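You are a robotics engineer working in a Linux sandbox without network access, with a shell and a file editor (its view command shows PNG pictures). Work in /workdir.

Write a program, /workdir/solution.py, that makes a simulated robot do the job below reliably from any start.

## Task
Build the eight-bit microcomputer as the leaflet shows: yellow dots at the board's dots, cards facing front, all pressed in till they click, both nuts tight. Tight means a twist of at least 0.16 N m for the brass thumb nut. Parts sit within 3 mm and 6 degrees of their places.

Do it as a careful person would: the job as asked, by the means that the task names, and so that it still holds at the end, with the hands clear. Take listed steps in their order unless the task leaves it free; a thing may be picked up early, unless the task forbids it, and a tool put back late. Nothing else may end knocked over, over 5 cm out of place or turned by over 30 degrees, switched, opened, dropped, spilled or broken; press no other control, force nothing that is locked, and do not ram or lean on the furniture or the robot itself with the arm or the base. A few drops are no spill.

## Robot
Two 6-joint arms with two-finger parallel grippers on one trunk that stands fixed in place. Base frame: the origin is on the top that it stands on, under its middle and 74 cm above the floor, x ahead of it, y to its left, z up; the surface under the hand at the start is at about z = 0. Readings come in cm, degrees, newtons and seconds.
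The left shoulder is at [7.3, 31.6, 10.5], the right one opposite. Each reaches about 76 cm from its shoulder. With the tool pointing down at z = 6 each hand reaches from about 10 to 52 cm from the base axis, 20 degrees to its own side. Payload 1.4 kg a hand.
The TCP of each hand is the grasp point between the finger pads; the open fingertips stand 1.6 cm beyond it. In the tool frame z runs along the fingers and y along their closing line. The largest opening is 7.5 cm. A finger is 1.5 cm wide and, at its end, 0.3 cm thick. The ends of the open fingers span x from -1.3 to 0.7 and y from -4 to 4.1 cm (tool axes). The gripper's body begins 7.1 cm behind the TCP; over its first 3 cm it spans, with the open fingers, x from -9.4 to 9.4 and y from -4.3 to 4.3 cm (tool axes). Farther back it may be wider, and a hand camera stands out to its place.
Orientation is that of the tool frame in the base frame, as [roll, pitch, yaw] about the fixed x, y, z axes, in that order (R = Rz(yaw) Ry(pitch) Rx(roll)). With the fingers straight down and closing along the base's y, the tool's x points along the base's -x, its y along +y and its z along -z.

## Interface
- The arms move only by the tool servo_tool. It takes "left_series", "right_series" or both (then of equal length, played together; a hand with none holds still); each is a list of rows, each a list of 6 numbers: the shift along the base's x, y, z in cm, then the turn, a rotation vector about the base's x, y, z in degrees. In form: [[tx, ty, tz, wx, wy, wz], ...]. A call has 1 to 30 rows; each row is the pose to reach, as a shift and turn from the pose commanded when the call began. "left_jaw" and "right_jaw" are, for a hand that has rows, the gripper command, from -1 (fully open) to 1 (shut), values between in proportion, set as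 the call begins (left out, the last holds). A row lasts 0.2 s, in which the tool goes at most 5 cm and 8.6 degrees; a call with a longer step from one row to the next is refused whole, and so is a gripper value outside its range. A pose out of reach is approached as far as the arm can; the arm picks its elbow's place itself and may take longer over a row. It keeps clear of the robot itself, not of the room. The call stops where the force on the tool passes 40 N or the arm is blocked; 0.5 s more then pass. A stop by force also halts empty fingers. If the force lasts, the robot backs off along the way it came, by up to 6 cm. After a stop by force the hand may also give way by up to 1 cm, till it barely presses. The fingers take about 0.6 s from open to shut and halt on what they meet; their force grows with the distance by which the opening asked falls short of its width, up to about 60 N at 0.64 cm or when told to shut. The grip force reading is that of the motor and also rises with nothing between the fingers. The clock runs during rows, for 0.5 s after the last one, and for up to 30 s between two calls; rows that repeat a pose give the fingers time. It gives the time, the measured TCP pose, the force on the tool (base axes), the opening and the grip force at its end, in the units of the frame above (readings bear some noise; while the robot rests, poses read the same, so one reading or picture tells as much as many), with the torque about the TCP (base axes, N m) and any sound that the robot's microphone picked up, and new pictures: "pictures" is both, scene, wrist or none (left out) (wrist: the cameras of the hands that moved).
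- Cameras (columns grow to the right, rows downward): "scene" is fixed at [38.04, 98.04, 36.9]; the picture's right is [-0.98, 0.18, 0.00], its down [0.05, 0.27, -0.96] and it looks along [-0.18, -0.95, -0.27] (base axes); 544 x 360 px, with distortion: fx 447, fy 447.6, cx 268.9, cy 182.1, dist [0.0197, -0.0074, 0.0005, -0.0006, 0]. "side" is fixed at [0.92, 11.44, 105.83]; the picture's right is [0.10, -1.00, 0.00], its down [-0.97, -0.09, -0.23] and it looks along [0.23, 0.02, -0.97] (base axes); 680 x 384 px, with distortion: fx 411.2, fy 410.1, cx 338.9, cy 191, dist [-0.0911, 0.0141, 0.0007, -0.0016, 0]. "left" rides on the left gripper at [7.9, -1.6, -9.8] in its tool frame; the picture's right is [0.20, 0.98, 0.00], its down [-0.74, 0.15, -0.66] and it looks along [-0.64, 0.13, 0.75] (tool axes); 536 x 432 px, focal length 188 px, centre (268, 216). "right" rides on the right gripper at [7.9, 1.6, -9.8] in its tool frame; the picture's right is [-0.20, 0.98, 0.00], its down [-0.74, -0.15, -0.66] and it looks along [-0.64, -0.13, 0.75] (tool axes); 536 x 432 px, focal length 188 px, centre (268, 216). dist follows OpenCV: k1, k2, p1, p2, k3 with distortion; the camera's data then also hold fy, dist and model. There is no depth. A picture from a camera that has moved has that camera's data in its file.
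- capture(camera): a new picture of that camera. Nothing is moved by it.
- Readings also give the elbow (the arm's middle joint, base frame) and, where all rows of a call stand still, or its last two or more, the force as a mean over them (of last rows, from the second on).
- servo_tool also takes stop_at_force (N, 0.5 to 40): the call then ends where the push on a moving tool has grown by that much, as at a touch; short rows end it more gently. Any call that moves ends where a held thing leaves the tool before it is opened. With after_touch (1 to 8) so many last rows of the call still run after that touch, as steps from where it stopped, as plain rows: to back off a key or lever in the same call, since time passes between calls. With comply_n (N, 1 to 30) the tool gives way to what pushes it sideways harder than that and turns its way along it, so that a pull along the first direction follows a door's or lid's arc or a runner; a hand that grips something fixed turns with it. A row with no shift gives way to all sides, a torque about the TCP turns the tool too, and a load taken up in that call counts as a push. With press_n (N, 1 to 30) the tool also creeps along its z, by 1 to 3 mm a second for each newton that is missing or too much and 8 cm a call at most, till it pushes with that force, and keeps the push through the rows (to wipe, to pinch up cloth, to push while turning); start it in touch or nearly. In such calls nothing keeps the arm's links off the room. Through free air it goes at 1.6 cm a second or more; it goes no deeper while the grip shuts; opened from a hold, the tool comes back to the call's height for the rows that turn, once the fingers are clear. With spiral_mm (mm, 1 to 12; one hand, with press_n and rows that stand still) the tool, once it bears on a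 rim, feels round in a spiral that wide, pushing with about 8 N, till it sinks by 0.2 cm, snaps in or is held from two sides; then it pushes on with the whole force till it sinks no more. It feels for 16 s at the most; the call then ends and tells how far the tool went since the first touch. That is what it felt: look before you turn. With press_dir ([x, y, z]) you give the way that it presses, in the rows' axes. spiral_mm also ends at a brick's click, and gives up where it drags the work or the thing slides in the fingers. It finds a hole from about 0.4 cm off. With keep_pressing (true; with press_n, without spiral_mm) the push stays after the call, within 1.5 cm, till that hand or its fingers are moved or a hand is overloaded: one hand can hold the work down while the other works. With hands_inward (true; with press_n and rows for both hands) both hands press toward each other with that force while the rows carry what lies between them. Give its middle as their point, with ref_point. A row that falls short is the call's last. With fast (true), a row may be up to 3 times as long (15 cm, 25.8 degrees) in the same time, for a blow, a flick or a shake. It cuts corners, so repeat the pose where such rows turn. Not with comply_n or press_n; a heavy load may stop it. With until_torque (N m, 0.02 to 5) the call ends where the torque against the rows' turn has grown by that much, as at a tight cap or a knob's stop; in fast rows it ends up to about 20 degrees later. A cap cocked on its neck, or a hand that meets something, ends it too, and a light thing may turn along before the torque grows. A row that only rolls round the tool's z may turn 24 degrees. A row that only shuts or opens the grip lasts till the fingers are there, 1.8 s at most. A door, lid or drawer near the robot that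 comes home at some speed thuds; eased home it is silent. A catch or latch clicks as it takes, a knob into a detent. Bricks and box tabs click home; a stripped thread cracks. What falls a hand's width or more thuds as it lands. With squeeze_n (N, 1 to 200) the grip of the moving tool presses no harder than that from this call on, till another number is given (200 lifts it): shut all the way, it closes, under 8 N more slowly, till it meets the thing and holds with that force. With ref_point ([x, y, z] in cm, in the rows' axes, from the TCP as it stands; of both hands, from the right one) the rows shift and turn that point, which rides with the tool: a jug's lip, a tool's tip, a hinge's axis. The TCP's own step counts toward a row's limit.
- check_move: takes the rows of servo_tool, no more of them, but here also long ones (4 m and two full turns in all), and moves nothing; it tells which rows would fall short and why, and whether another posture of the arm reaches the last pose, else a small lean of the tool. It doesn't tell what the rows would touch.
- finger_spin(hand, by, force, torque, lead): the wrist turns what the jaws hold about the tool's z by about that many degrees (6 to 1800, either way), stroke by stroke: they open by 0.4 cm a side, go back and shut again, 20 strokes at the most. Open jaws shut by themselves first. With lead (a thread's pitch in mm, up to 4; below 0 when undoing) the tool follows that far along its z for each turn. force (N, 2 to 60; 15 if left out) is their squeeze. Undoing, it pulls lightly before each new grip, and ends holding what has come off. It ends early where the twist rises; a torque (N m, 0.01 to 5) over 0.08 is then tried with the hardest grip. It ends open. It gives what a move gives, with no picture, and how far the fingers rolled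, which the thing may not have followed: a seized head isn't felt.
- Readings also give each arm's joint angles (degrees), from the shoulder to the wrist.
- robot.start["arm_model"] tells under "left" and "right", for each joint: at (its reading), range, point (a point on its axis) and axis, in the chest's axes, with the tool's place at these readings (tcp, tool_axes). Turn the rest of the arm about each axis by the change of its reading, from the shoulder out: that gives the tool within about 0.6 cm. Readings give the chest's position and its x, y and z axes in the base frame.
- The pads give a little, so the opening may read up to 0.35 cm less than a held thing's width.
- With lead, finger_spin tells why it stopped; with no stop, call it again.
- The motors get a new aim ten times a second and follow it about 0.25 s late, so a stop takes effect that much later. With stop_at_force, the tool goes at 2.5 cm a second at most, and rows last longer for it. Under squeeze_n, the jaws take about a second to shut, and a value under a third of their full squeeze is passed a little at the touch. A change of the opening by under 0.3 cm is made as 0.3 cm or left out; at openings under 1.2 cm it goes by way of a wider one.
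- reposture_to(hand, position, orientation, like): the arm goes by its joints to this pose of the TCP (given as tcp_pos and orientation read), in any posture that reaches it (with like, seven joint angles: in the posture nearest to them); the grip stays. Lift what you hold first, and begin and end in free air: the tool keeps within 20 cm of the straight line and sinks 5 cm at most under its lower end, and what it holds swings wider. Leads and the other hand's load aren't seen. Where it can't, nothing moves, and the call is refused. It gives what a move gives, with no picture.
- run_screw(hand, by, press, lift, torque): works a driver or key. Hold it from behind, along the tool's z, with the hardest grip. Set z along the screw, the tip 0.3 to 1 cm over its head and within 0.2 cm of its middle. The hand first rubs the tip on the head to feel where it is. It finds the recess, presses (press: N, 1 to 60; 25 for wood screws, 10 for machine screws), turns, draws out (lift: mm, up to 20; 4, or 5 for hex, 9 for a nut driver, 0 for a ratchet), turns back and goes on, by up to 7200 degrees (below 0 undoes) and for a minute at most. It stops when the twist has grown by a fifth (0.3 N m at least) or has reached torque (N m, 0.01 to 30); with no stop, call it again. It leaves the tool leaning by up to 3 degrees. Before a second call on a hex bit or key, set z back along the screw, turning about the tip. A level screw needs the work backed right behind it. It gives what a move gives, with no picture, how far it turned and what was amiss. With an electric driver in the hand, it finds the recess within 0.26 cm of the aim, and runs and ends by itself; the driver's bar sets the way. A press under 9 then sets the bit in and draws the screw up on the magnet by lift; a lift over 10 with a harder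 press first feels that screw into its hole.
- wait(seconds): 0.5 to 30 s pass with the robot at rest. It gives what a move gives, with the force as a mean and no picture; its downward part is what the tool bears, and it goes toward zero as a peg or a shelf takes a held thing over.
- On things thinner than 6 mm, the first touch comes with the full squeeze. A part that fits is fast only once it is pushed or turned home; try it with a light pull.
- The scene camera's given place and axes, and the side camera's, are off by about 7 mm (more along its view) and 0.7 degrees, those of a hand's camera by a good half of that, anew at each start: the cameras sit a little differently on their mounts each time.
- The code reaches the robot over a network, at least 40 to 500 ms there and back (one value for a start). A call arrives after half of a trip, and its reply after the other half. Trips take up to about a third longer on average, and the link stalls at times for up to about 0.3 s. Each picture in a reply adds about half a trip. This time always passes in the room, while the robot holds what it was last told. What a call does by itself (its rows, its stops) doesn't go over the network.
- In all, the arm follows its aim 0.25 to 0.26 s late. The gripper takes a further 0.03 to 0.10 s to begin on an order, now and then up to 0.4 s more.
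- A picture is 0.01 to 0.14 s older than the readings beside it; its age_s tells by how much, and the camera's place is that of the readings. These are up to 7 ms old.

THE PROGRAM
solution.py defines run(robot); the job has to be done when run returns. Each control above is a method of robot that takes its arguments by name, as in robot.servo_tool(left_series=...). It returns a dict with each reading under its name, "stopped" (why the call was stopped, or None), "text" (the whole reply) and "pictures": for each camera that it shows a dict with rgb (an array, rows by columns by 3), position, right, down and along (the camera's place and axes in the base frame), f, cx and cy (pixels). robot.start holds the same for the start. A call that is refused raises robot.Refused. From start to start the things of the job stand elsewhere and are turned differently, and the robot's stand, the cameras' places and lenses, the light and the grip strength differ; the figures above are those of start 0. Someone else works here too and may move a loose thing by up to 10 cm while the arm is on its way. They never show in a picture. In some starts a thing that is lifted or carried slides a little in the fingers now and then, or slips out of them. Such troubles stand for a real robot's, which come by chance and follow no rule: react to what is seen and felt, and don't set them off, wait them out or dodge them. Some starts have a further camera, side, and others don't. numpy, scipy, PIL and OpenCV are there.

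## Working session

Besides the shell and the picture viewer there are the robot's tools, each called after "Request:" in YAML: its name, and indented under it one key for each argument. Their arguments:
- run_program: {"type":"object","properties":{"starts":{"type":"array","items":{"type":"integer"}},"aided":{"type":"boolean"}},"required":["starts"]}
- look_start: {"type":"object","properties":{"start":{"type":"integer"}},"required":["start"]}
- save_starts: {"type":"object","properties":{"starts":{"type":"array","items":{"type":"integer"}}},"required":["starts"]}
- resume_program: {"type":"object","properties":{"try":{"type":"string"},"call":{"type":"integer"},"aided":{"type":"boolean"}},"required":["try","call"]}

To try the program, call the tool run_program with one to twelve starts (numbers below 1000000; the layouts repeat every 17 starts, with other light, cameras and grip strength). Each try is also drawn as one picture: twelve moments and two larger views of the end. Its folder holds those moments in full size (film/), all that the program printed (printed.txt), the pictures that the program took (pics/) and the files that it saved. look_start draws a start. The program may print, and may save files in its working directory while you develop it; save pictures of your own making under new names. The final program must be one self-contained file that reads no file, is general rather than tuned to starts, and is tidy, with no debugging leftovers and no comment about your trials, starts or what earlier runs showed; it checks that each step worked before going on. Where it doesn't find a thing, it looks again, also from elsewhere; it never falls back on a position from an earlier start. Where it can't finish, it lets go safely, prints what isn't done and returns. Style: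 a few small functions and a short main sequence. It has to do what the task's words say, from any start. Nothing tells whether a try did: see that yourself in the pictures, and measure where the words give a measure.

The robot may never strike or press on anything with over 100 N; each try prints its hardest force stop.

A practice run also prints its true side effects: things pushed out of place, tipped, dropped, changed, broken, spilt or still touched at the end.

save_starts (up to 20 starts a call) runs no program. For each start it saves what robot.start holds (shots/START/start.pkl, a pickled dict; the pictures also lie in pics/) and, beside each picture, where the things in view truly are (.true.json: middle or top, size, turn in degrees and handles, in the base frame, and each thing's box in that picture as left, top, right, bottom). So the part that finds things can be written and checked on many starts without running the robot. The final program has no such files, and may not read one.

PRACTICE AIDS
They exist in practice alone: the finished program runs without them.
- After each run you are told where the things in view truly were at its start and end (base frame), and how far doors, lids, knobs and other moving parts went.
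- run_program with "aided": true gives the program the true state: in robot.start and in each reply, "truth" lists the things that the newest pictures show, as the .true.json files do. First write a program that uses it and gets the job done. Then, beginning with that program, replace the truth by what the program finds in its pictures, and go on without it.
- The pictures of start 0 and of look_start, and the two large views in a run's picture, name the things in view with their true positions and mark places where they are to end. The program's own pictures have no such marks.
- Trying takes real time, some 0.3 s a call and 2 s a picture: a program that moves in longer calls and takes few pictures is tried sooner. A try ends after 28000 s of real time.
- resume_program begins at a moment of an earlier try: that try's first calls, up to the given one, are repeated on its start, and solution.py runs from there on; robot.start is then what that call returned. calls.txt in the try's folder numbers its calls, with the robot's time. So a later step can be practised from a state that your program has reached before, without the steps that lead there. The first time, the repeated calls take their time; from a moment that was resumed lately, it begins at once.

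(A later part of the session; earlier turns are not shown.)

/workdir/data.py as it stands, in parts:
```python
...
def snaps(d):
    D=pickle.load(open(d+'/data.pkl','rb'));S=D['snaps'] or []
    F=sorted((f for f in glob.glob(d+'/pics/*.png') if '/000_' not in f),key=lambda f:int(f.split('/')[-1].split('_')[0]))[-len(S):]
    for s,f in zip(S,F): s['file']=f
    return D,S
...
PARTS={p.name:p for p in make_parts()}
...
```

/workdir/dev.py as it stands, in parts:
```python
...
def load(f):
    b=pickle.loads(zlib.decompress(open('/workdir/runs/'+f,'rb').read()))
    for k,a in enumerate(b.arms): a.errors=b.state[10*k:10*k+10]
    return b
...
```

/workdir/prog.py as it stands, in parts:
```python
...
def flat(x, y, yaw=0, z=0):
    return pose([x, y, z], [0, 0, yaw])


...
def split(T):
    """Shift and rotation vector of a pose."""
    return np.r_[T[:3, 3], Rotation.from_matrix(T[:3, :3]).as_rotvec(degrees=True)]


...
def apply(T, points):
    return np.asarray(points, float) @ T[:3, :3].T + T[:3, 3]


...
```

Request:
run_program:
  starts: [34,35,36,37,38,39]
  aided: true

```text
start 34: the program ran to its end; ended at 1203 s after 692 calls; force stops 0; side effects: none; picture: runs/024_start34/film.png
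truly, at the start (base frame, cm): green main board middle [38.1, 14.7, 4.9], turned -89.0 degrees; hold-down bar middle [38.1, 32.6, 0.5], turned -96.0 degrees; white processor chip middle [29.2, -10.0, 0.8], turned -89.0 degrees; black memory chip middle [19.8, -17.1, 0.8], turned -89.0 degrees; black memory chip middle [24.4, -9.8, 0.8], turned -89.0 degrees; grey window chip middle [14.8, -10.0, 0.8], turned -89.0 degrees; purple timer chip middle [24.6, -17.0, 0.8], turned -89.0 degrees; silver clock module middle [29.4, -17.4, 0.9], turned -89.0 degrees; blue relay middle [15.0, -17.2, 1.3], turned -89.0 degrees; red circuit card middle [30.4, 45.1, 3.9], turned -75.0 degrees; yellow circuit card middle [22.3, 42.9, 3.9], turned -75.0 degrees; blue circuit card middle [38.5, 47.3, 3.9], turned -75.0 degrees; white circuit card middle [34.5, 46.2, 3.9], turned -75.0 degrees; black circuit card middle [26.4, 44.0, 3.9], turned -75.0 degrees; brass thumb nut middle [34.2, -16.5, 1.1], turned -89.0 degrees; brass thumb nut middle [34.0, -9.3, 1.1], turned -89.0 degrees
truly, at the end (base frame, cm): green main board middle [38.1, 14.7, 4.9], turned -88.0 degrees; hold-down bar middle [40.0, 18.1, 8.4], turned -74.0 degrees; white processor chip middle [44.4, 9.1, 1.9], turned -88.0 degrees; black memory chip middle [40.4, 11.8, 1.9], turned -88.0 degrees; black memory chip middle [40.5, 6.0, 1.9], turned -88.0 degrees; grey window chip middle [36.4, 11.7, 1.9], turned -88.0 degrees; purple timer chip middle [36.5, 5.9, 1.9], turned -88.0 degrees; silver clock module middle [32.2, 11.6, 1.9], turned -88.0 degrees; blue relay middle [32.3, 5.8, 2.4], turned -87.0 degrees; red circuit card middle [43.1, 21.1, 4.9], turned -88.0 degrees; yellow circuit card middle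 [40.5, 21.0, 4.9], turned -89.0 degrees; blue circuit card middle [37.9, 20.9, 4.9], turned -89.0 degrees; white circuit card middle [26.3, 27.6, 1.0], turned 90.0 degrees; black circuit card middle [32.7, 20.8, 4.9], turned -89.0 degrees; brass thumb nut middle [46.1, 21.2, 10.1], turned -43.0 degrees; brass thumb nut middle [23.7, 24.9, 1.0], turned -11.0 degrees
white card the white card did not click
back nut the board is not where it was
front nut the board is not where it was

start 35: the program ran to its end; ended at 2017 s after 1036 calls; force stops 0; side effects: none; picture: runs/024_start35/film.png
truly, at the start (base frame, cm): green main board middle [28.7, 2.4, 4.9], turned -93.0 degrees; hold-down bar middle [49.0, 20.5, 0.5], turned -5.0 degrees; white processor chip middle [42.6, -18.8, 0.8], turned -90.0 degrees; black memory chip middle [33.0, -25.5, 0.8], turned -90.0 degrees; black memory chip middle [37.8, -18.4, 0.8], turned -90.0 degrees; grey window chip middle [28.2, -18.3, 0.8], turned -90.0 degrees; purple timer chip middle [37.8, -25.6, 0.8], turned -90.0 degrees; silver clock module middle [42.6, -26.2, 0.9], turned -90.0 degrees; blue relay middle [28.2, -25.5, 1.3], turned -90.0 degrees; red circuit card middle [27.6, 37.0, 3.9], turned -102.0 degrees; yellow circuit card middle [19.3, 38.8, 3.9], turned -102.0 degrees; blue circuit card middle [35.8, 35.2, 3.9], turned -102.0 degrees; white circuit card middle [31.7, 36.1, 3.9], turned -102.0 degrees; black circuit card middle [23.4, 37.9, 3.9], turned -102.0 degrees; brass thumb nut middle [47.4, -25.4, 1.1], turned -90.0 degrees; brass thumb nut middle [47.4, -18.2, 1.1], turned -90.0 degrees
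truly, at the end (base frame, cm): green main board middle [28.8, 2.4, 4.9], turned -93.0 degrees; hold-down bar middle [29.2, 8.6, 8.5], turned -93.0 degrees; white processor chip middle [12.9, -22.1, 0.4], turned 63.0 degrees; black memory chip middle [13.7, -15.7, 0.4], turned 58.0 degrees; black memory chip middle [43.7, -9.2, 0.4], turned -2.0 degrees; grey window chip middle [13.5, -9.3, 0.4], turned -1.0 degrees; purple timer chip middle [26.5, -6.3, 1.9], turned -93.0 degrees; silver clock module middle [22.6, -0.3, 1.9], turned -93.0 degrees; blue relay middle [22.3, -6.1, 2.4], turned -93.0 degrees; red circuit card middle [27.5, 37.0, 3.9], turned -102.0 degrees; yellow circuit card middle [31.7, 8.5, 4.9], turned -93.0 degrees; blue circuit card middle [29.1, 8.5, 4.9], turned -93.0 degrees; white circuit card middle [31.7, 36.1, 3.9], turned -102.0 degrees; black circuit card middle [23.4, 37.9, 3.9], turned -102.0 degrees; brass thumb nut middle [37.3, 8.1, 9.7], turned 18.0 degrees; brass thumb nut middle [13.0, 14.6, 0.7], turned -12.0 degrees
processor the processor does not enter
first memory chip the first memory chip does not enter
second memory chip the second memory chip does not enter
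window chip the window chip does not enter
red card the rack is not where it was
white card the rack is not where it was
black card the rack is not where it was
front nut the front nut is not on its stud

start 36: the program ran to its end; ended at 2837 s after 1147 calls; force stops 0; side effects: none; picture: runs/024_start36/film.png
truly, at the start (base frame, cm): green main board middle [34.6, 16.1, 4.9], turned -90.0 degrees; hold-down bar middle [16.8, 19.6, 0.5], turned -174.0 degrees; white processor chip middle [33.1, -9.3, 0.8], turned -93.0 degrees; black memory chip middle [23.2, -15.7, 0.8], turned -93.0 degrees; black memory chip middle [28.3, -8.7, 0.8], turned -93.0 degrees; grey window chip middle [18.7, -8.3, 0.8], turned -93.0 degrees; purple timer chip middle [28.0, -15.9, 0.8], turned -93.0 degrees; silver clock module middle [32.8, -16.7, 0.9], turned -93.0 degrees; blue relay middle [18.4, -15.5, 1.3], turned -93.0 degrees; red circuit card middle [32.6, 40.0, 3.9], turned -86.0 degrees; yellow circuit card middle [24.2, 39.4, 3.9], turned -86.0 degrees; blue circuit card middle [40.9, 40.7, 3.9], turned -86.0 degrees; white circuit card middle [36.7, 40.3, 3.9], turned -86.0 degrees; black circuit card middle [28.4, 39.7, 3.9], turned -86.0 degrees; brass thumb nut middle [37.6, -16.1, 1.1], turned -93.0 degrees; brass thumb nut middle [37.9, -8.9, 1.1], turned -93.0 degrees
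truly, at the end (base frame, cm): green main board middle [34.7, 16.2, 4.9], turned -90.0 degrees; hold-down bar middle [34.6, 22.3, 8.5], turned -90.0 degrees; white processor chip middle [17.5, 6.7, 0.4], turned -28.0 degrees; black memory chip middle [30.0, 0.2, 0.4], turned -21.0 degrees; black memory chip middle [36.9, 7.4, 2.0], turned -90.0 degrees; grey window chip middle [32.9, 13.1, 1.9], turned -90.0 degrees; purple timer chip middle [32.9, 7.3, 1.9], turned -90.0 degrees; silver clock module middle [26.7, -9.7, 0.9], turned -78.0 degrees; blue relay middle [28.7, 7.3, 2.4], turned -90.0 degrees; red circuit card middle [39.8, 22.3, 4.9], turned -89.0 degrees; yellow circuit card middle [40.8, -2.5, 0.8], turned -2.0 degrees; blue circuit card middle [34.6, 22.4, 4.9], turned -90.0 degrees; white circuit card middle [32.0, 22.4, 4.9], turned -89.0 degrees; black circuit card middle [13.8, 2.2, 0.3], turned 167.0 degrees; brass thumb nut middle [42.3, 17.8, 2.0], turned -155.0 degrees; brass thumb nut middle [26.4, 22.3, 9.7], turned 46.0 degrees
processor the processor does not enter
first memory chip the first memory chip does not enter
second memory chip the left arm was stopped: stopped in row 1 (left hand): the held thing left the tool; the commanded pose is now the measured one
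clock the clock is not where it was
yellow card the yellow card did not click
black card the black card did not click
back nut the back nut is not on its stud

start 37: the program ran to its end; ended at 2739 s after 1275 calls; force stops 2, the hardest at 40 N; side effects: none; picture: runs/024_start37/film.png
truly, at the start (base frame, cm): green main board middle [35.2, 3.7, 4.9], turned -10.0 degrees; hold-down bar middle [28.9, 24.8, 0.5], turned -94.0 degrees; white processor chip middle [40.5, -17.7, 0.8], turned -95.0 degrees; black memory chip middle [30.3, -23.6, 0.8], turned -95.0 degrees; black memory chip middle [35.7, -16.8, 0.8], turned -95.0 degrees; grey window chip middle [26.2, -16.0, 0.8], turned -95.0 degrees; purple timer chip middle [35.1, -24.0, 0.8], turned -95.0 degrees; silver clock module middle [39.8, -25.0, 0.9], turned -95.0 degrees; blue relay middle [25.5, -23.2, 1.3], turned -95.0 degrees; red circuit card middle [27.0, 36.4, 3.9], turned -82.0 degrees; yellow circuit card middle [18.7, 35.2, 3.9], turned -82.0 degrees; blue circuit card middle [35.3, 37.5, 3.9], turned -82.0 degrees; white circuit card middle [31.2, 36.9, 3.9], turned -82.0 degrees; black circuit card middle [22.8, 35.8, 3.9], turned -82.0 degrees; brass thumb nut middle [44.7, -24.7, 1.1], turned -95.0 degrees; brass thumb nut middle [45.3, -17.5, 1.1], turned -95.0 degrees
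truly, at the end (base frame, cm): green main board middle [35.4, 3.6, 4.9], turned -9.0 degrees; hold-down bar middle [17.7, 15.6, 0.5], turned -180.0 degrees; white processor chip middle [17.6, -14.8, 0.4], turned 1.0 degrees; black memory chip middle [38.7, 5.3, 1.9], turned -9.0 degrees; black memory chip middle [17.5, -8.7, 0.4], turned 0.0 degrees; grey window chip middle [17.4, -2.9, 0.4], turned 91.0 degrees; purple timer chip middle [43.8, 0.4, 1.9], turned -9.0 degrees; silver clock module middle [37.4, -2.8, 1.9], turned -10.0 degrees; blue relay middle [43.1, -3.7, 2.4], turned -10.0 degrees; red circuit card middle [30.0, 9.7, 4.9], turned -9.0 degrees; yellow circuit card middle [29.6, 7.2, 4.9], turned -9.0 degrees; blue circuit card middle [27.0, 19.1, 0.4], turned -14.0 degrees; white circuit card middle [33.1, 17.3, 0.8], turned -13.0 degrees; black circuit card middle [42.5, 28.2, 0.3], turned 61.0 degrees; brass thumb nut middle [30.6, 12.7, 9.7], turned 21.0 degrees; brass thumb nut middle [28.0, -3.5, 9.7], turned -39.0 degrees
processor the board is not where it was
second memory chip the second memory chip does not enter
window chip the window chip does not enter
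blue card the blue card did not click
white card the left arm was stopped: stopped in row 4 (left hand): the force on the tool passed its limit at 40 N (the readings are from after the stop); the commanded pose is now the measured one
black card the left arm was stopped: stopped in row 4 (left hand): the force on the tool passed its limit at 40 N (the readings are from after the stop); the commanded pose is now the measured one
bar the bar does not enter

start 38: the program ran to its end; ended at 366 s after 234 calls; force stops 0; side effects: eb rom is still touched; picture: runs/024_start38/film.png
truly, at the start (base frame, cm): green main board middle [29.9, 17.7, 4.9], turned -83.0 degrees; hold-down bar middle [46.4, 16.1, 0.5], turned -11.0 degrees; white processor chip middle [36.3, -8.7, 0.8], turned -88.0 degrees; black memory chip middle [26.9, -15.8, 0.8], turned -88.0 degrees; black memory chip middle [31.5, -8.5, 0.8], turned -88.0 degrees; grey window chip middle [21.9, -8.8, 0.8], turned -88.0 degrees; purple timer chip middle [31.7, -15.7, 0.8], turned -88.0 degrees; silver clock module middle [36.5, -16.1, 0.9], turned -88.0 degrees; blue relay middle [22.1, -16.0, 1.3], turned -88.0 degrees; red circuit card middle [41.2, 44.2, 3.9], turned -82.0 degrees; yellow circuit card middle [32.9, 42.9, 3.9], turned -82.0 degrees; blue circuit card middle [49.5, 45.4, 3.9], turned -82.0 degrees; white circuit card middle [45.4, 44.8, 3.9], turned -82.0 degrees; black circuit card middle [37.1, 43.5, 3.9], turned -82.0 degrees; brass thumb nut middle [41.3, -15.1, 1.1], turned -88.0 degrees; brass thumb nut middle [41.0, -7.9, 1.1], turned -88.0 degrees
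truly, at the end (base frame, cm): green main board middle [29.9, 17.7, 4.9], turned -83.0 degrees; hold-down bar middle [46.4, 16.1, 0.5], turned -11.0 degrees; white processor chip middle [36.8, 12.8, 1.9], turned -83.0 degrees; black memory chip middle [24.7, -10.5, 0.8], turned -89.0 degrees; black memory chip middle [33.9, 9.5, 2.0], turned -83.0 degrees; grey window chip middle [23.8, 48.5, 17.1], turned -47.0 degrees; purple timer chip middle [31.7, -15.6, 0.8], turned -88.0 degrees; silver clock module middle [36.5, -16.1, 0.9], turned -88.0 degrees; blue relay middle [22.1, -16.0, 1.3], turned -88.0 degrees; red circuit card middle [41.2, 44.2, 3.9], turned -82.0 degrees; yellow circuit card middle [32.9, 42.9, 3.9], turned -82.0 degrees; blue circuit card middle [49.5, 45.4, 3.9], turned -82.0 degrees; white circuit card middle [45.4, 44.8, 3.9], turned -82.0 degrees; black circuit card middle [37.1, 43.5, 3.9], turned -82.0 degrees; brass thumb nut middle [41.3, -15.1, 1.1], turned -88.0 degrees; brass thumb nut middle [41.0, -7.9, 1.1], turned -88.0 degrees
first memory chip the first memory chip is not where it was
second memory chip the second memory chip did not click
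window chip the window chip does not enter
gave up no clear way for the left arm

start 39: the program ran to its end; ended at 1964 s after 898 calls; force stops 1, the hardest at 40 N; side effects: none; picture: runs/024_start39/film.png
truly, at the start (base frame, cm): green main board middle [23.0, 14.2, 4.9], turned -88.0 degrees; hold-down bar middle [29.8, 30.4, 0.5], turned -88.0 degrees; white processor chip middle [34.0, -7.5, 0.8], turned -90.0 degrees; black memory chip middle [24.5, -14.4, 0.8], turned -90.0 degrees; black memory chip middle [29.2, -7.2, 0.8], turned -90.0 degrees; grey window chip middle [19.6, -7.2, 0.8], turned -90.0 degrees; purple timer chip middle [29.3, -14.4, 0.8], turned -90.0 degrees; silver clock module middle [34.1, -14.9, 0.9], turned -90.0 degrees; blue relay middle [19.7, -14.4, 1.3], turned -90.0 degrees; red circuit card middle [28.0, 43.1, 3.9], turned -108.0 degrees; yellow circuit card middle [20.0, 45.8, 3.9], turned -108.0 degrees; blue circuit card middle [36.0, 40.5, 3.9], turned -108.0 degrees; white circuit card middle [32.0, 41.8, 3.9], turned -108.0 degrees; black circuit card middle [24.0, 44.4, 3.9], turned -108.0 degrees; brass thumb nut middle [38.9, -14.1, 1.1], turned -90.0 degrees; brass thumb nut middle [38.8, -6.9, 1.1], turned -90.0 degrees
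truly, at the end (base frame, cm): green main board middle [23.2, 14.4, 4.9], turned -89.0 degrees; hold-down bar middle [24.6, 21.5, 8.5], turned -87.0 degrees; white processor chip middle [29.6, 8.7, 1.9], turned -89.0 degrees; black memory chip middle [25.5, 11.4, 1.9], turned -89.0 degrees; black memory chip middle [25.6, 5.6, 1.9], turned -89.0 degrees; grey window chip middle [21.5, 11.3, 1.9], turned -88.0 degrees; purple timer chip middle [21.6, 5.5, 1.9], turned -89.0 degrees; silver clock module middle [17.3, 11.2, 1.9], turned -89.0 degrees; blue relay middle [17.4, 5.4, 2.4], turned -89.0 degrees; red circuit card middle [28.3, 20.7, 4.9], turned -89.0 degrees; yellow circuit card middle [25.7, 20.6, 4.9], turned -89.0 degrees; blue circuit card middle [23.1, 20.5, 4.9], turned -89.0 degrees; white circuit card middle [38.7, 22.1, 0.4], turned 92.0 degrees; black circuit card middle [17.9, 20.4, 4.9], turned -89.0 degrees; brass thumb nut middle [42.6, 28.1, 0.7], turned 2.0 degrees; brass thumb nut middle [10.5, 14.2, 0.7], turned 148.0 degrees
white card the left arm was stopped: stopped in row 4 (left hand): the force on the tool passed its limit at 40 N (the readings are from after the stop); the commanded pose is now the measured one
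back nut the back nut does not enter
front nut the front nut is not on its stud
```

```bash
cd /workdir; for s in 34 35 36 37 38 39; do echo == $s; grep -E "SETBACK|LOST|END|left the tool|thud|crack" runs/024_start$s/log.txt | cut -c1-170; done; grep -h '!!' runs/024_start*/log.txt | sed 's/^\[[0-9]*\]//; s/[0-9.]\+/N/g' | sort | uniq -c | sort -rn | cut -c1-260 | head -20
```

```text
== 34
[524] SETBACK the white card did not click
[652] SETBACK the board is not where it was
[671] SETBACK the board is not where it was
[692] END real 919 cpu 59
== 35
[132] SETBACK the processor does not enter
[275] SETBACK the first memory chip does not enter
[380] SETBACK the second memory chip does not enter
[499] SETBACK the window chip does not enter
[664] SETBACK the rack is not where it was
[735] SETBACK the rack is not where it was
[741] SETBACK the rack is not where it was
[1018]   !! None ['heard: thud']
[1030] SETBACK the front nut is not on its stud
[1036] END real 1553 cpu 75
== 36
[155] SETBACK the processor does not enter
[327] SETBACK the first memory chip does not enter
[387]   !! stopped in row 1 (left hand): the held thing left the tool; the commanded pose is now the measured one []
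[387] SETBACK the left arm was stopped: stopped in row 1 (left hand): the held thing left the tool; the commanded pose is now the measured one
[387] LOST second memory chip 1.16
[499] SETBACK the clock is not where it was
[662] SETBACK the yellow card did not click
[810] SETBACK the black card did not click
[907] SETBACK the back nut is not on its stud
[1147] END real 2217 cpu 72
== 37
[51] SETBACK the board is not where it was
[209] SETBACK the second memory chip does not enter
[346] SETBACK the window chip does not enter
[661] SETBACK the blue card did not click
[702] SETBACK the left arm was stopped: stopped in row 4 (left hand): the force on the tool passed its limit at 40 N (the readings are from after the stop); the commanded
[752] SETBACK the left arm was stopped: stopped in row 4 (left hand): the force on the tool passed its limit at 40 N (the readings are from after the stop); the commanded
[847] SETBACK the bar does not enter
[1275] END real 2074 cpu 93
== 38
[97] SETBACK the first memory chip is not where it was
[146] SETBACK the second memory chip did not click
[229] SETBACK the window chip does not enter
[231] SETBACK2 no clear way for the left arm
[234] END real 280 cpu 22
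== 39
[497] SETBACK the left arm was stopped: stopped in row 4 (left hand): the force on the tool passed its limit at 40 N (the readings are from after the stop); the commanded
[820] SETBACK the back nut does not enter
[879]   !! None ['heard: thud']
[892] SETBACK the front nut is not on its stud
[898] END real 1591 cpu 74
     40    !! None ['heard: snap']
      4    !! stopped in row N (left hand): the torque grew by the amount asked; the commanded pose is now the measured one []
      3    !! stopped in row N (left hand): the force on the tool passed its limit at N N (the readings are from after the stop); the commanded pose is now the measured one ['heard: snap']
      3    !! None ['heard: pop']
      3    !! None ["left hand out of reach, approached as far as the arm can: row N (row N: the arm would meet the robot's body; short by N cm and N degrees)"]
      2    !! None ['heard: thud']
      1    !! stopped in row N (right hand): the torque grew by the amount asked; the commanded pose is now the measured one []
      1    !! stopped in row N (left hand): the held thing left the tool; the commanded pose is now the measured one []
```

```bash
cd /workdir && awk '/FIT processor/,/FIT first/' runs/024_start35/log.txt | cut -c1-170 | head -70
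```

```text
[24] FIT processor real 30 cpu 2
[24]  plan processor right tilt 5 [16.01 31.85 87.46 56.76 91.58 14.05] None 0.1s
[24]  pick
[29]    see tray (24,) q 0.42 [-0.23  0.69  0.27  0.63 -0.6  -0.03]
[29]    see processor q 0.38 [ 0.01 -0.05  0.    0.05 -0.    0.18] 
[31]    see tray (0,) q 0.35 [-0.05  0.    0.03  0.1   0.11  0.29]
[31]    see processor q 0.40 [ 0.05 -0.01 -0.    0.06  0.   -0.22] 
[35]    settle 4 [ 0.02 -0.05  0.08] [-0.02  0.11  0.08] bias [-0.03 -0.14  0.11  0.43  0.05 -0.18]
[36]    see tray (0,) q 0.34 [-0.13 -0.02  0.01 -0.41  0.37  0.07]
[36]    see processor q 0.41 [ 0.02 -0.   -0.01  0.04  0.    0.28] 
[37]    settle 1 [-0.03 -0.06  0.03] [-0.05 -0.17 -0.  ] bias [-0.03 -0.14  0.11  0.43  0.05 -0.18]
[38]    see tray (0,) q 0.34 [-0.01  0.01  0.01 -0.07  0.12  0.09]
[38]    see processor q 0.42 [-0.01  0.01 -0.01  0.02 -0.   -0.03] 
[40]    grip 5.11 27.5
[41]  insert
[43]    see board (24,) q 0.49 [-0.07 -0.32  0.08 -0.   -0.13 -0.66]
[43]    see processor q 0.38 [-0.   -0.05 -0.01 -0.14 -0.    0.  ] rel [-0.49  0.35  2.55  0.04  0.24  0.21] true [-0.44  0.49  2.43] tilt 0
[45]    see board (0,) q 0.48 [ 0.06  0.22  0.02  0.18  0.07 -0.28]
[45]    see processor q 0.44 [-0.  -0.  -0.   0.2 -0.   0. ] rel [-0.22  0.18  1.33  0.46  0.08 -0.12] true [-0.23  0.3   1.23] tilt 1
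[49]    settle 4 [ 0.01  0.06 -0.03] [-0.07  0.14  0.03] bias [-0.05 -0.18  0.19  0.34  0.01 -0.26]
[50]    see board (0,) q 0.46 [-0.22 -0.3  -0.01 -0.33  0.2   0.37]
[50]    see processor q 0.39 [-0.    0.01  0.01  0.87 -0.    0.  ] rel [ 0.2   0.26  0.71  1.07 -0.14 -0.39] true [0.16 0.42 0.53] tilt 1
[59]    settle 9 [ 0.06 -0.02 -0.11] [0.26 0.13 0.08] bias [-0.06 -0.01  0.1   0.33  0.   -0.33]
[60]    see board (0,) q 0.45 [ 0.03 -0.02 -0.01 -0.03 -0.08  0.01]
[60]    see processor q 0.42 [-0.    0.    0.    0.74 -0.    0.  ] rel [-0.01  0.07  0.56  0.64 -0.18 -0.11] true [-0.03  0.21  0.33] tilt 1
[62]    see board (0,) q 0.47 [ 0.01  0.   -0.   -0.01  0.04  0.04]
[62]    see processor q 0.47 [-0.   0.   0.   0.6 -0.   0. ] rel [-0.05  0.07  0.51  1.25 -0.12 -0.14] true [-0.03  0.21  0.33] tilt 1
[66]    see board (0,) q 0.48 [ 0.2   0.19  0.02  0.09 -0.06 -0.23]
[66]    see processor q 0.46 [-0.    0.   -0.    0.03 -0.    0.  ] rel [-0.33 -0.09  1.39  0.18  0.42  0.42] true [-0.32 -0.    1.23] tilt 2
[69]    settle 3 [ 0.02 -0.01 -0.1 ] [ 0.07 -0.09 -0.09] bias [-0.16 -0.18  0.12  0.43 -0.05 -0.39]
[70]    see board (0,) q 0.45 [-0.24 -0.17 -0.01 -0.02  0.12  0.2 ]
[70]    see processor q 0.48 [-0.    0.01  0.    0.41 -0.    0.  ] rel [ 0.26  0.18  0.58  0.53 -0.2  -0.11] true [0.27 0.33 0.43] tilt 2
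[77]    settle 7 [-0.02 -0.02 -0.07] [-0.19  0.18 -0.01] bias [-0.13 -0.3   0.28  0.27 -0.   -0.29]
[78]    see board (0,) q 0.46 [ 0.01 -0.06  0.01 -0.12 -0.03  0.06]
[78]    see processor q 0.47 [-0.    0.    0.    0.29 -0.    0.  ] rel [ 0.02  0.02  0.59  0.23  0.22 -0.05] true [-0.02  0.11  0.43] tilt 3
[80]    see board (0,) q 0.45 [ 0.03  0.02 -0.02  0.05 -0.05 -0.06]
[80]    see processor q 0.50 [-0.    0.    0.    0.26 -0.    0.  ] rel [-0.11  0.09  0.5   0.63  0.47 -0.08] true [-0.13  0.21  0.33] tilt 3
[84]    see board (0,) q 0.47 [ 0.21  0.17  0.03 -0.05 -0.11 -0.27]
[84]    see processor q 0.41 [-0.    0.   -0.01 -0.48 -0.    0.  ] rel [-0.19  0.17  1.28 -0.28  0.28  0.37] true [-0.23  0.3   1.13] tilt 3
[85]    settle 1 [ 0.02 -0.    0.07] [-0.09 -0.12 -0.06] bias [-0.13 -0.3   0.28  0.27 -0.   -0.29]
[86]    see board (0,) q 0.47 [-0.22 -0.17  0.    0.12  0.14  0.25]
[86]    see processor q 0.46 [-0.    0.01  0.    0.21 -0.    0.  ] rel [ 0.25  0.34  0.73  0.21 -0.06 -0.19] true [0.26 0.43 0.53] tilt 3
[89]    settle 3 [-0.    0.01 -0.  ] [ 0.05 -0.21 -0.11] bias [-0.06 -0.21  0.41  0.17  0.04 -0.25]
[90]    see board (0,) q 0.46 [ 0.01  0.01  0.   -0.02 -0.06 -0.01]
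[90]    see processor q 0.48 [-0.    0.   -0.    0.14 -0.    0.  ] rel [-0.02  0.16  0.65  0.37  0.    0.12] true [-0.03  0.31  0.43] tilt 3
[92]    see board (0,) q 0.45 [ 0.   -0.04 -0.02 -0.1   0.07  0.04]
[92]    see processor q 0.49 [-0.    0.   -0.    0.16 -0.    0.  ] rel [-0.11  0.21  0.51  0.72  0.13 -0.  ] true [-0.13  0.31  0.33] tilt 3
[96]    see board (0,) q 0.48 [ 0.04  0.01  0.1   0.1  -0.06 -0.02]
[96]    see processor q 0.44 [-0.    0.   -0.   -0.11 -0.    0.  ] rel [-0.34 -0.12  1.31  0.2   0.28  0.12] true [-0.32 -0.    1.13] tilt 3
[99]    settle 3 [ 0.01 -0.    0.1 ] [-0.08 -0.01 -0.01] bias [-0.04 -0.1   0.14  0.32 -0.06 -0.26]
[100]    see board (0,) q 0.47 [-0.04  0.02 -0.07 -0.06  0.13 -0.  ]
[100]    see processor q 0.46 [-0.   -0.01 -0.    0.1  -0.    0.  ] rel [ 0.04 -0.19  0.85  0.16 -0.05  0.02] true [-0.01 -0.09  0.63] tilt 3
[102]    see board (0,) q 0.45 [-0.02 -0.05 -0.03  0.07 -0.16  0.05]
[102]    see processor q 0.42 [-0.    0.02 -0.   -0.28 -0.    0.  ] rel [-0.01 -0.07  0.38  0.11  0.11 -0.03] true [-0.02  0.01  0.23] tilt 3
[106]    see board (0,) q 0.47 [ 0.21  0.26  0.13  0.01  0.03 -0.24]
[106]    see processor q 0.46 [-0.   -0.01 -0.    0.07 -0.    0.  ] rel [-0.01 -0.08  1.16  0.18 -0.02  0.21] true [-0.02  0.01  1.03] tilt 3
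[107]    settle 1 [-0.03  0.04 -0.02] [-0.08  0.12 -0.11] bias [-0.04 -0.1   0.14  0.32 -0.06 -0.26]
[108]    see board (0,) q 0.48 [-0.22 -0.24 -0.1  -0.03  0.03  0.16]
[108]    see processor q 0.43 [-0.    0.   -0.    0.15 -0.    0.  ] rel [ 0.36  0.19  0.75  0.06  0.04 -0.04] true [0.37 0.33 0.63] tilt 3
[113]    settle 5 [-0.05 -0.01 -0.01] [-0.04  0.05  0.04] bias [-0.05 -0.02  0.17  0.2   0.02 -0.13]
[114]    see board (0,) q 0.46 [ 0.01  0.01 -0.03 -0.07  0.03  0.09]
[114]    see processor q 0.46 [-0.   -0.    0.    0.21 -0.    0.  ] rel [ 0.18 -0.07  0.69  0.23  0.01 -0.13] true [0.18 0.12 0.53] tilt 3
[116]    see board (0,) q 0.46 [ 0.03 -0.   -0.01  0.12 -0.11 -0.05]
[116]    see processor q 0.43 [-0.    0.02 -0.   -0.16 -0.    0.  ] rel [-0.   -0.04  0.34  0.04  0.43 -0.17] true [-0.02  0.01  0.23] tilt 3
[120]    see board (0,) q 0.48 [ 0.06  0.03 -0.02 -0.02 -0.2  -0.03]
[120]    see processor q 0.41 [-0.   -0.03 -0.01 -0.48  0.    0.  ] rel [-0.23  0.18  1.43 -0.21  0.43 -0.16] true [-0.23  0.3   1.23] tilt 3
[127]    settle 7 [-0.01  0.04  0.04] [-0.03  0.1  -0.02] bias [-0.1  -0.02  0.17  0.28 -0.03 -0.31]
[128]    see board (0,) q 0.47 [-0.06 -0.02  0.05 -0.03  0.3   0.08]
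[128]    see processor q 0.45 [-0.    0.02  0.    0.39 -0.    0.  ] rel [-0.14  0.01  0.69  0.32 -0.27 -0.05] true [-0.12  0.11  0.53] tilt 3
[130]    see board (0,) q 0.47 [-0.02 -0.   -0.02 -0.04 -0.1  -0.1 ]
```

```bash
cd /workdir && awk '/FIT white card/,/FIT black/' runs/024_start34/log.txt | cut -c1-150 | tail -32; echo; awk '/FIT white card/,/FIT black/' runs/024_start39/log.txt | cut -c1-150 | tail -22; grep -h "push" runs/024_start3[47]/log.txt | head -0
```

```text
[492]    see board (24,) q 0.38 [ 0.14 -0.09  0.04  0.13  0.09 -0.29]
[492]    see white card q 0.24 [ 0.05 -0.   -0.   -0.   -0.33  0.  ] rel [ 0.1   0.31  3.41  0.37 -0.73  0.16] true [-0.    2.51  0.  ] tilt 0
[494]    see board (0,) q 0.38 [-0.02  0.11  0.    0.06  0.15  0.07]
[494]    see white card q 0.27 [-0.01  0.    0.    0.    0.01 -0.  ] rel [ 0.17  0.16  1.82  0.42 -0.49  0.02] true [-0.    2.51  0.  ] tilt 0
[497]    settle 3 [-0.04  0.01 -0.07] [ 0.17 -0.17  0.02] bias [ 0.07 -0.65  0.29  0.22  0.16 -0.12]
[498]    see board (0,) q 0.35 [-0.07 -0.01 -0.01 -0.21 -0.26  0.23]
[498]    see white card q 0.20 [-0.01  0.   -0.    0.    0.04 -0.  ] rel [ 0.05 -0.01  1.07  0.04  0.13 -0.26] true [-0.    2.51  0.  ] tilt 0
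[500]    see board (0,) q 0.35 [-0.02  0.03 -0.   -0.04  0.04  0.01]
[500]    see white card q 0.20 [ 0.01 -0.   -0.   -0.   -0.09  0.  ] rel [ 0.11  0.1   0.67  0.37 -0.11 -0.24] true [-0.    2.51  0.  ] tilt 0
[504]    see board (0,) q 0.37 [-0.03 -0.07  0.05 -0.1  -0.03  0.15]
[504]    see white card q 0.20 [ 0.01  0.    0.    0.    0.01 -0.  ] rel [ 0.01  0.1   1.56 -0.12  0.13 -0.05] true [-0.    2.51  0.  ] tilt 0
[505]    settle 1 [ 0.01 -0.01  0.02] [-0.3   0.   -0.17] bias [ 0.07 -0.65  0.29  0.22  0.16 -0.12]
[506]    see board (0,) q 0.36 [ 0.01  0.06 -0.01 -0.07  0.09 -0.16]
[506]    see white card q 0.19 [-0.02  0.   -0.    0.    0.02 -0.  ] rel [-0.02 -0.07  1.12  0.35 -0.07  0.35] true [-0.    2.51  0.  ] tilt 0
[508]    see board (0,) q 0.36 [ 0.01  0.    0.02  0.08 -0.1  -0.07]
[508]    see white card q 0.19 [ 0.   -0.   -0.   -0.   -0.11  0.  ] rel [ 0.01  0.02  0.65  0.46 -0.18  0.33] true [-0.    2.51  0.  ] tilt 0
[512]    see board (0,) q 0.37 [-0.05 -0.05 -0.03  0.07  0.05  0.04]
[512]    see white card q 0.28 [ 0.04 -0.    0.   -0.   -0.11 -0.  ] rel [ 0.06  0.35  1.58 -0.02 -0.09 -0.04] true [-0.    2.51  0.  ] tilt 0
[515]    settle 3 [ 0.01 -0.04 -0.04] [ 0.   -0.01 -0.06] bias [-0.05 -0.38  0.06  0.4   0.08 -0.13]
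[516]    see board (0,) q 0.37 [ 0.05  0.04 -0.02 -0.13 -0.02 -0.02]
[516]    see white card q 0.20 [-0.    0.    0.    0.   -0.01 -0.  ] rel [-0.    0.13  1.08  0.13  0.    0.08] true [-0.    2.51  0.  ] tilt 0
[518]    see board (0,) q 0.35 [ 0.01 -0.02  0.02 -0.06 -0.05  0.01]
[518]    see white card q 0.24 [ 0.01 -0.   -0.   -0.   -0.18  0.  ] rel [ 0.02  0.11  0.63  0.19 -0.22  0.07] true [-0.    2.51  0.  ] tilt 0
[519]    push 4 [-0.3 -0.8  9.1] [-0.01 -0.01 -0.01]
[520]    push 10 [-1.  -0.4 13.2] [-0.04 -0.09 -0.03]
[521]    push 16 [-1.8 -2.4 19.6] [-0.02  0.01 -0.08]
[522]    push 22 [-1.5 -1.5 24.9] [-0.08 -0.08 -0.22]
[523]    push 28 [-2.4 -0.9 28.5] [-0.14 -0.25 -0.62]
[524] SETBACK the white card did not click
[526]  set_down
[530]    settle 1 [ 0.09  0.01 -0.12] [-0.46  0.    0.11] bias [0. 0. 0. 0. 0. 0.]
[534] FIT black card real 664 cpu 42

[479]    see rack (0,) q 0.53 [-0.01 -0.02 -0.01 -0.09 -0.16  0.01]
[479]    see white card q 0.43 [ 0.    0.01 -0.    0.05  0.04  0.03] 
[481]    grip 0.7 50.6
[482]  insert
[485]    see board (24,) q 0.42 [ 0.03 -0.09  0.07 -0.07 -0.1  -0.04]
[485]    see white card q 0.54 [ 0.03 -0.    0.01  0.   -0.02 -0.  ] rel [ 0.    0.3   3.44  0.36 -0.   -0.01] true [-0.    2.62  0.  ] tilt 1
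[487]    see board (0,) q 0.42 [ 0.12  0.01  0.02  0.15  0.   -0.25]
[487]    see white card q 0.49 [-0.   -0.    0.01 -0.   -0.03 -0.  ] rel [ 0.02  0.37  2.2   1.18 -0.3   0.09] true [-0.    2.62  0.  ] tilt 1
[490]    settle 3 [-0.02  0.03  0.02] [ 0.1   0.05 -0.02] bias [ 0.08 -1.29  0.47  0.23  0.27 -0.07]
[491]    see board (0,) q 0.41 [-0.1   0.06 -0.   -0.09  0.01  0.28]
[491]    see white card q 0.41 [-0.01 -0.    0.01  0.    0.19 -0.  ] rel [ 0.04 -0.05  1.13  0.19  0.12 -0.25] true [-0.01  2.52  0.  ] tilt 0
[493]    see board (0,) q 0.42 [ 0.02  0.04  0.01  0.05  0.03 -0.02]
[493]    see white card q 0.43 [-0.04 -0.    0.    0.    0.32 -0.  ] rel [ 0.06 -0.05  0.53  0.13  0.22 -0.25] true [-0.01  2.52  0.  ] tilt 0
[494]    push 4 [-2.7  2.3  8.4] [-0.04  0.01 -0.14]
[495]    push 10 [-2.7  2.6 14.3] [ 0.01  0.09 -0.1 ]
[496]    push 16 [-2.7  3.8 19.8] [ 0.07 -0.01 -0.02]
[497]   !! stopped in row 4 (left hand): the force on the tool passed its limit at 40 N (the readings are from after the stop); the commanded pose is 
[497] SETBACK the left arm was stopped: stopped in row 4 (left hand): the force on the tool passed its limit at 40 N (the readings are from after the 
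[498]   !! None ['heard: pop']
[499]  set_down
[504]    settle 2 [-0.09 -0.02 -0.04] [0.22 0.17 0.06] bias [-0.09 -0.57  0.35  0.43 -0.06 -0.1 ]
[508] FIT black card real 724 cpu 37
```

```bash
cd /workdir && python3 - <<'E'
import re,glob,numpy as np,json
np.set_printoptions(precision=2,suppress=True,linewidth=200)
for d in sorted(glob.glob('runs/024_*')):
    f=[json.load(open(d+'/pics/000_%s.json'%s)) for s in('left','right')]
    print(d,[(x['f'],x['cx'],x['cy']) for x in f],[l.strip()[5:] for l in open(d+'/log.txt') if 'mount' in l])
    cur={};side=None
    for l in open(d+'/log.txt'):
        m=re.search(r'plan (.*) (left|right) tilt (\d+)',l)
        if m: side=m[2][0]+m[3]
        m=re.search(r'see (.*) q .* rel \[(.*?)\] true \[(.*?)\] tilt (\d+)',l)
        if m:
            r=np.array(m[2].split(),float);t=np.array(m[3].split(),float)
            if r[2]<2 and abs(r[:3]-t).max()<1: cur.setdefault((m[1],side),[]).append(np.r_[r[:3]-t,int(m[4])])
    print('   '+'; '.join('%s %s %s'%(k[0][:8],k[1],np.mean(v,0)) for k,v in cur.items()))
E
```

```text
runs/024_start34 [(187.5, 268.0, 216.0), (187.5, 268.0, 216.0)] ['mount left 0.37 [ 0.61  0.15  0.05 -0.    0.    0.  ]', 'mount right 0.36 [ 0.02  0.51  0.45  0.    0.   -0.  ]']
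   processo l5 [ 0.    0.06 -0.01  0.75]; first me l20 [-0.03 -0.02 -0.02  0.  ]; second m l5 [-0.05 -0.03 -0.03  0.25]; window c l5 [-0.05 -0.03 -0.    0.5 ]; timer r10 [-0.06 -0.13  0.1   1.71]; clock r15 [-0.08 -0.1   0.03  1.  ]; relay r5 [-0.06 -0.15  0.1   1.25]; red card l5 [-0.02  0.03  0.02  1.  ]; black ca l5 [-0.06  0.09 -0.27  0.  ]; back nut l20 [-0.01 -0.01  0.07  1.5 ]
runs/024_start35 [(187.5, 268.0, 216.0), (187.5, 268.0, 216.0)] ['mount left 0.40 [-0.2   0.43  0.25  0.    0.    0.  ]', 'mount right 0.35 [ 0.17 -0.25  0.48  0.    0.   -0.  ]', '   !! stopped in row 15 (left hand): the torque grew by the amount asked; the commanded pose is now the measured one []']
   processo r5 [ 0.01 -0.12  0.16  2.55]; first me r5 [ 0.01 -0.04  0.02  1.21]; second m r5 [ 0.01 -0.23  0.21  0.96]; window c r5 [-0.01 -0.28  0.27  1.04]; timer r5 [-0.01 -0.01 -0.1   0.25]; clock r5 [-0.03 -0.16  0.07  1.  ]; relay r5 [-0.   -0.02 -0.    0.75]; yellow c l10 [0.01 0.04 0.06 1.  ]; blue car l5 [-0.05  0.03 -0.17  0.  ]; bar l5 [-0.03 -0.15  0.16  2.  ]; back nut r25 [-0.03  0.01 -0.02  0.75]; front nu r10 [ 0.14  0.16 -0.31  0.  ]
runs/024_start36 [(187.5, 268.0, 216.0), (187.5, 268.0, 216.0)] ['mount left 0.38 [ 0.33  0.17 -0.36 -0.   -0.    0.  ]', 'mount right 0.32 [-0.55 -0.36  0.71  0.    0.   -0.  ]', ']   !! stopped in row 4 (left hand): the torque grew by the amount asked; the commanded pose is now the measured one []', ']   !! stopped in row 14 (left hand): the torque grew by the amount asked; the commanded pose is now the measured one []']
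   processo l10 [ 0.06 -0.09  0.12  2.42]; first me l15 [ 0.04 -0.01  0.02  0.64]; second m l5 [ 0.02 -0.07 -0.01  0.5 ]; window c l5 [-0.   -0.01  0.03  0.25]; timer r5 [ 0.04 -0.15  0.06  0.8 ]; relay r5 [ 0.02 -0.15  0.03  1.  ]; red card l5 [-0.01  0.07  0.05  0.  ]; blue car l5 [ 0.13  0.07 -0.27  1.  ]; bar l5 [0.05 0.04 0.06 0.  ]; back nut l25 [ 0.09  0.3  -0.14  1.  ]; front nu l10 [ 0.    0.01 -0.18  0.  ]
runs/024_start37 [(187.5, 268.0, 216.0), (187.5, 268.0, 216.0)] ['mount left 0.33 [-0.55 -0.08  0.65 -0.    0.    0.  ]', 'mount right 0.37 [-0.57 -0.02  0.87  0.    0.   -0.  ]', ']   !! stopped in row 4 (left hand): the torque grew by the amount asked; the commanded pose is now the measured one []', ']   !! stopped in row 6 (right hand): the torque grew by the amount asked; the commanded pose is now the measured one []']
   first me r10 [-0.01 -0.07  0.05  0.75]; second m r20 [-0.01 -0.19  0.13  1.91]; window c r5 [-0.02 -0.16  0.17  0.92]; timer r10 [-0.04 -0.09  0.03  1.75]; clock r5 [-0.04 -0.14  0.1   0.47]; relay r5 [-0.06 -0.11 -0.01  0.  ]; red card l5 [0.14 0.08 0.01 1.  ]; yellow c l5 [0.16 0.   0.03 1.5 ]; blue car l5 [ 0.12  0.03 -0.08  1.33]; white ca l5 [ 0.13 -0.02 -0.24  1.  ]; black ca l5 [ 0.19  0.02 -0.14  1.  ]; bar l5 [ 0.   -0.52 -0.16  0.89]; back nut r20 [ 0.03 -0.07  0.11  1.  ]; front nu r5 [-0.07  0.11  0.17  1.33]
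runs/024_start38 [(187.5, 268.0, 216.0), (187.5, 268.0, 216.0)] ['mount left 0.36 [ 0.5  -0.33 -0.38  0.   -0.   -0.  ]', 'mount right 0.34 [ 0.39  0.26 -0.08 -0.01 -0.    0.01]']
   processo l15 [ 0.13 -0.12  0.09  1.57]; second m l10 [ 0.09 -0.42 -0.36  1.  ]; window c l5 [ 0.06 -0.11  0.16  2.75]
runs/024_start39 [(187.5, 268.0, 216.0), (187.5, 268.0, 216.0)] ['mount left 0.37 [-0.56 -0.29  0.71  0.    0.    0.  ]', 'mount right 0.35 [-0.54 -0.32  0.6   0.    0.   -0.  ]']
   processo r5 [ 0.01 -0.12  0.11  0.75]; first me r5 [ 0.01 -0.1   0.06  0.  ]; second m l5 [ 0.02 -0.05 -0.04  1.  ]; window c l5 [-0.01 -0.08  0.02  0.33]; timer r5 [ 0.02 -0.09  0.02  0.75]; clock r5 [ 0.   -0.16  0.12  0.8 ]; relay l5 [-0.    0.06  0.03  0.  ]; red card l5 [ 0.03  0.08 -0.17  0.67]; black ca l5 [-0.08 -0.01 -0.05  0.67]; back nut l5 [ 0.01  0.08 -0.1   1.15]; front nu r25 [-0.49  0.06 -0.26  0.5 ]
```

```bash
cd /workdir && cat > tr.py <<'E'
import sys,re
from data import *
def rel(truth,part,idx=None):
    B=[t for t in truth if 'main' in t['name']]
    if not B: return None
    S=flat(*B[0]['centre'][:2],B[0]['yaw'])@part.seat
    w=part.name.split();key=w[0]+' c' if part.kind=='card' else w[-2] if w[-1]=='chip' else w[-1]
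    C=[t for t in truth if key in t['name']]
    if not C: return None
    c=min(C,key=lambda t:norm(t['centre'][:2]-S[:2,3]))
    return np.r_[apply(inv(S),[*c['centre'][:2],c['foot_top_z'][0]]),(c['yaw']-B[0]['yaw']+180)%360-180,c['tilt']]
if __name__=='__main__':
    d,name=sys.argv[1:3];d=glob.glob('runs/'+d)[0]
    D,S=snaps(d);S={s['n']:s for s in S};on=False
    for l in open(d+'/log.txt'):
        if 'FIT' in l: on=name in l
        if not on or 'see board' in l or 'see rack' in l or 'see tray' in l or 'settle' in l: continue
        m=re.match(r'\[(\d+)\].*see (.*) q (\S+).* rel (\[.*?\])',l)
        if m: print(m[1],'q',m[3],m[4],'true',rel(S[int(m[1])]['truth'],PARTS[m[2]]),'gap',S[int(m[1])]['gap'])
        elif 'see' not in l: print(l.strip()[:130])
E
python3 tr.py 024_start34 "white card"; python3 tr.py 024_start36 "yellow card";python3 tr.py 024_start36 "black card"; python3 tr.py 024_start37 "blue card"
```

```text
[478] FIT white card real 577 cpu 35
[478]  plan white card left tilt 5 [ 25.08  12.42 102.51  66.68  97.21 101.36] None 0.2s
[478]  pick
[488]    grip 0.69 59.7
[489]  insert
492 q 0.24 [ 0.1   0.31  3.41  0.37 -0.73  0.16] true [-0.34  0.21  3.4   0.    0.  ] gap 0.69
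494 q 0.27 [ 0.17  0.16  1.82  0.42 -0.49  0.02] true [-0.24  0.11  1.9   0.    0.  ] gap 0.69
498 q 0.20 [ 0.05 -0.01  1.07  0.04  0.13 -0.26] true [-0.25 -0.09  1.1   0.    1.  ] gap 0.69
500 q 0.20 [ 0.11  0.1   0.67  0.37 -0.11 -0.24] true [-0.25  0.01  0.7   0.    0.  ] gap 0.69
504 q 0.20 [ 0.01  0.1   1.56 -0.12  0.13 -0.05] true [-0.35  0.01  1.6   0.    1.  ] gap 0.69
506 q 0.19 [-0.02 -0.07  1.12  0.35 -0.07  0.35] true [-0.35 -0.09  1.2   1.    0.  ] gap 0.69
508 q 0.19 [ 0.01  0.02  0.65  0.46 -0.18  0.33] true [-0.35 -0.09  0.7   1.    0.  ] gap 0.69
512 q 0.28 [ 0.06  0.35  1.58 -0.02 -0.09 -0.04] true [-0.34  0.31  1.6   0.    1.  ] gap 0.69
516 q 0.20 [-0.    0.13  1.08  0.13  0.    0.08] true [-0.34  0.11  1.1   0.    1.  ] gap 0.69
518 q 0.24 [ 0.02  0.11  0.63  0.19 -0.22  0.07] true [-0.35  0.01  0.7   0.    1.  ] gap 0.69
[519]    push 4 [-0.3 -0.8  9.1] [-0.01 -0.01 -0.01]
[520]    push 10 [-1.  -0.4 13.2] [-0.04 -0.09 -0.03]
[521]    push 16 [-1.8 -2.4 19.6] [-0.02  0.01 -0.08]
[522]    push 22 [-1.5 -1.5 24.9] [-0.08 -0.08 -0.22]
[523]    push 28 [-2.4 -0.9 28.5] [-0.14 -0.25 -0.62]
[524] SETBACK the white card did not click
[526]  set_down
[617] FIT yellow card real 997 cpu 37
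[617]  plan yellow card left tilt 5 [ 20.28 -16.48 130.19  66.98  96.22 107.06] None 0.2s
[617]  pick
[638]    grip 0.71 58.3
[639]  insert
641 q 0.16 [ 0.47  0.3   3.78  0.8  -0.68  0.12] true [-0.1  0.2  3.8  1.   1. ] gap 0.68
643 q 0.17 [ 0.21  0.19  1.69  0.1  -0.46 -0.18] true [-0.4  0.1  1.7  0.   0. ] gap 0.68
650 q 0.15 [-0.12 -0.04  1.2  -0.12  0.25 -0.  ] true [-0.7 -0.1  1.3  1.   0. ] gap 0.68
654 q 0.17 [-0.03  0.03  1.05 -0.12  0.1   0.03] true [-0.5  0.   1.1  1.   0. ] gap 0.68
656 q 0.18 [-0.02  0.04  0.65 -0.16 -0.11  0.05] true [-0.6  0.   0.7  1.   0. ] gap 0.68
[657]    push 4 [-2.1 -0.5  8.4] [-0.02 -0.06 -0.02]
[658]    push 10 [-3.   0.3 12.7] [-0.02 -0.03 -0.07]
[659]    push 16 [-2.9 -1.8 19.4] [-0.01 -0.01 -0.08]
[660]    push 22 [-1.7 -2.8 23.2] [-0.03 -0.42 -0.4 ]
[661]    push 28 [-2.7 -0.9 28.6] [-0.2   0.04 -0.5 ]
[662] SETBACK the yellow card did not click
[664]  set_down
[766] FIT black card real 1260 cpu 47
[766]  plan black card left tilt 5 [ 17.59  -7.35 123.31  64.29  96.53 104.34] None 0.2s
[766]  pick
[783]    grip 0.71 57.8
[784]  insert
786 q 0.17 [ 0.3   0.12  3.06 -0.43  0.01  0.34] true [0.1 0.1 3.3 1.  1. ] gap 0.71
788 q 0.12 [ 0.25  0.3   2.03  0.99 -0.56 -0.29] true [0.  0.2 2.3 0.  1. ] gap 0.71
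795 q 0.06 [-0.14  0.1   1.05  0.1   0.26 -0.03] true [-0.3  0.1  1.3  1.   1. ] gap 0.71
802 q 0.13 [-0.04  0.05  1.12  0.24 -0.04 -0.07] true [-0.2 -0.   1.3  1.   1. ] gap 0.71
804 q 0.16 [-0.21 -0.04  0.47  0.07  0.33 -0.09] true [-0.3 -0.1  0.7  1.   1. ] gap 0.71
[805]    push 4 [-0.6  0.3  8.2] [-0.01 -0.01 -0.01]
[806]    push 10 [-1.  -1.6 13.6] [-0.01 -0.02 -0.03]
[807]    push 16 [-3.4 -3.  19.9] [ 0.   -0.04 -0.07]
[808]    push 22 [-1.4 -2.8 22.4] [ 0.   -0.34 -0.34]
[809]    push 28 [-2.1  0.4 28.7] [-0.18 -0.05 -0.42]
[810] SETBACK the black card did not click
[812]  set_down
[630] FIT blue card real 830 cpu 45
[630]  plan blue card left tilt 5 [  8.64   4.37 110.75  61.94  94.2   93.51] None 0.2s
[630]  pick
[643]    grip 0.7 59.9
[644]  insert
648 q 0.40 [ 0.16 -0.25  3.32 -0.14 -0.7   0.15] true [ 0.05 -0.27  3.5   1.    1.  ] gap 0.7
650 q 0.46 [ 0.32 -0.17  1.97 -0.5  -0.99 -0.11] true [ 0.13 -0.16  2.1   1.    1.  ] gap 0.7
653 q 0.39 [ 0.02 -0.04  1.13 -0.08 -0.17 -0.24] true [-0.08 -0.09  1.2   0.    1.  ] gap 0.7
655 q 0.54 [-0.12  0.03  0.47 -0.16  0.44 -0.26] true [-0.2  -0.01  0.5   0.    2.  ] gap 0.7
[656]    push 4 [-0.7  1.   8.2] [-0.03 -0.03 -0.05]
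[657]    push 10 [-2.1  2.2 13.3] [-0.01 -0.02 -0.06]
[658]    push 16 [ 1.   1.  18.6] [ 0.03  0.04 -0.1 ]
[659]    push 22 [ 1.3  0.1 24.7] [ 0.19 -0.01 -0.41]
[660]    push 28 [-0.4 -0.3 30.5] [-0.03  0.13 -0.44]
[661] SETBACK the blue card did not click
[663]  set_down
```

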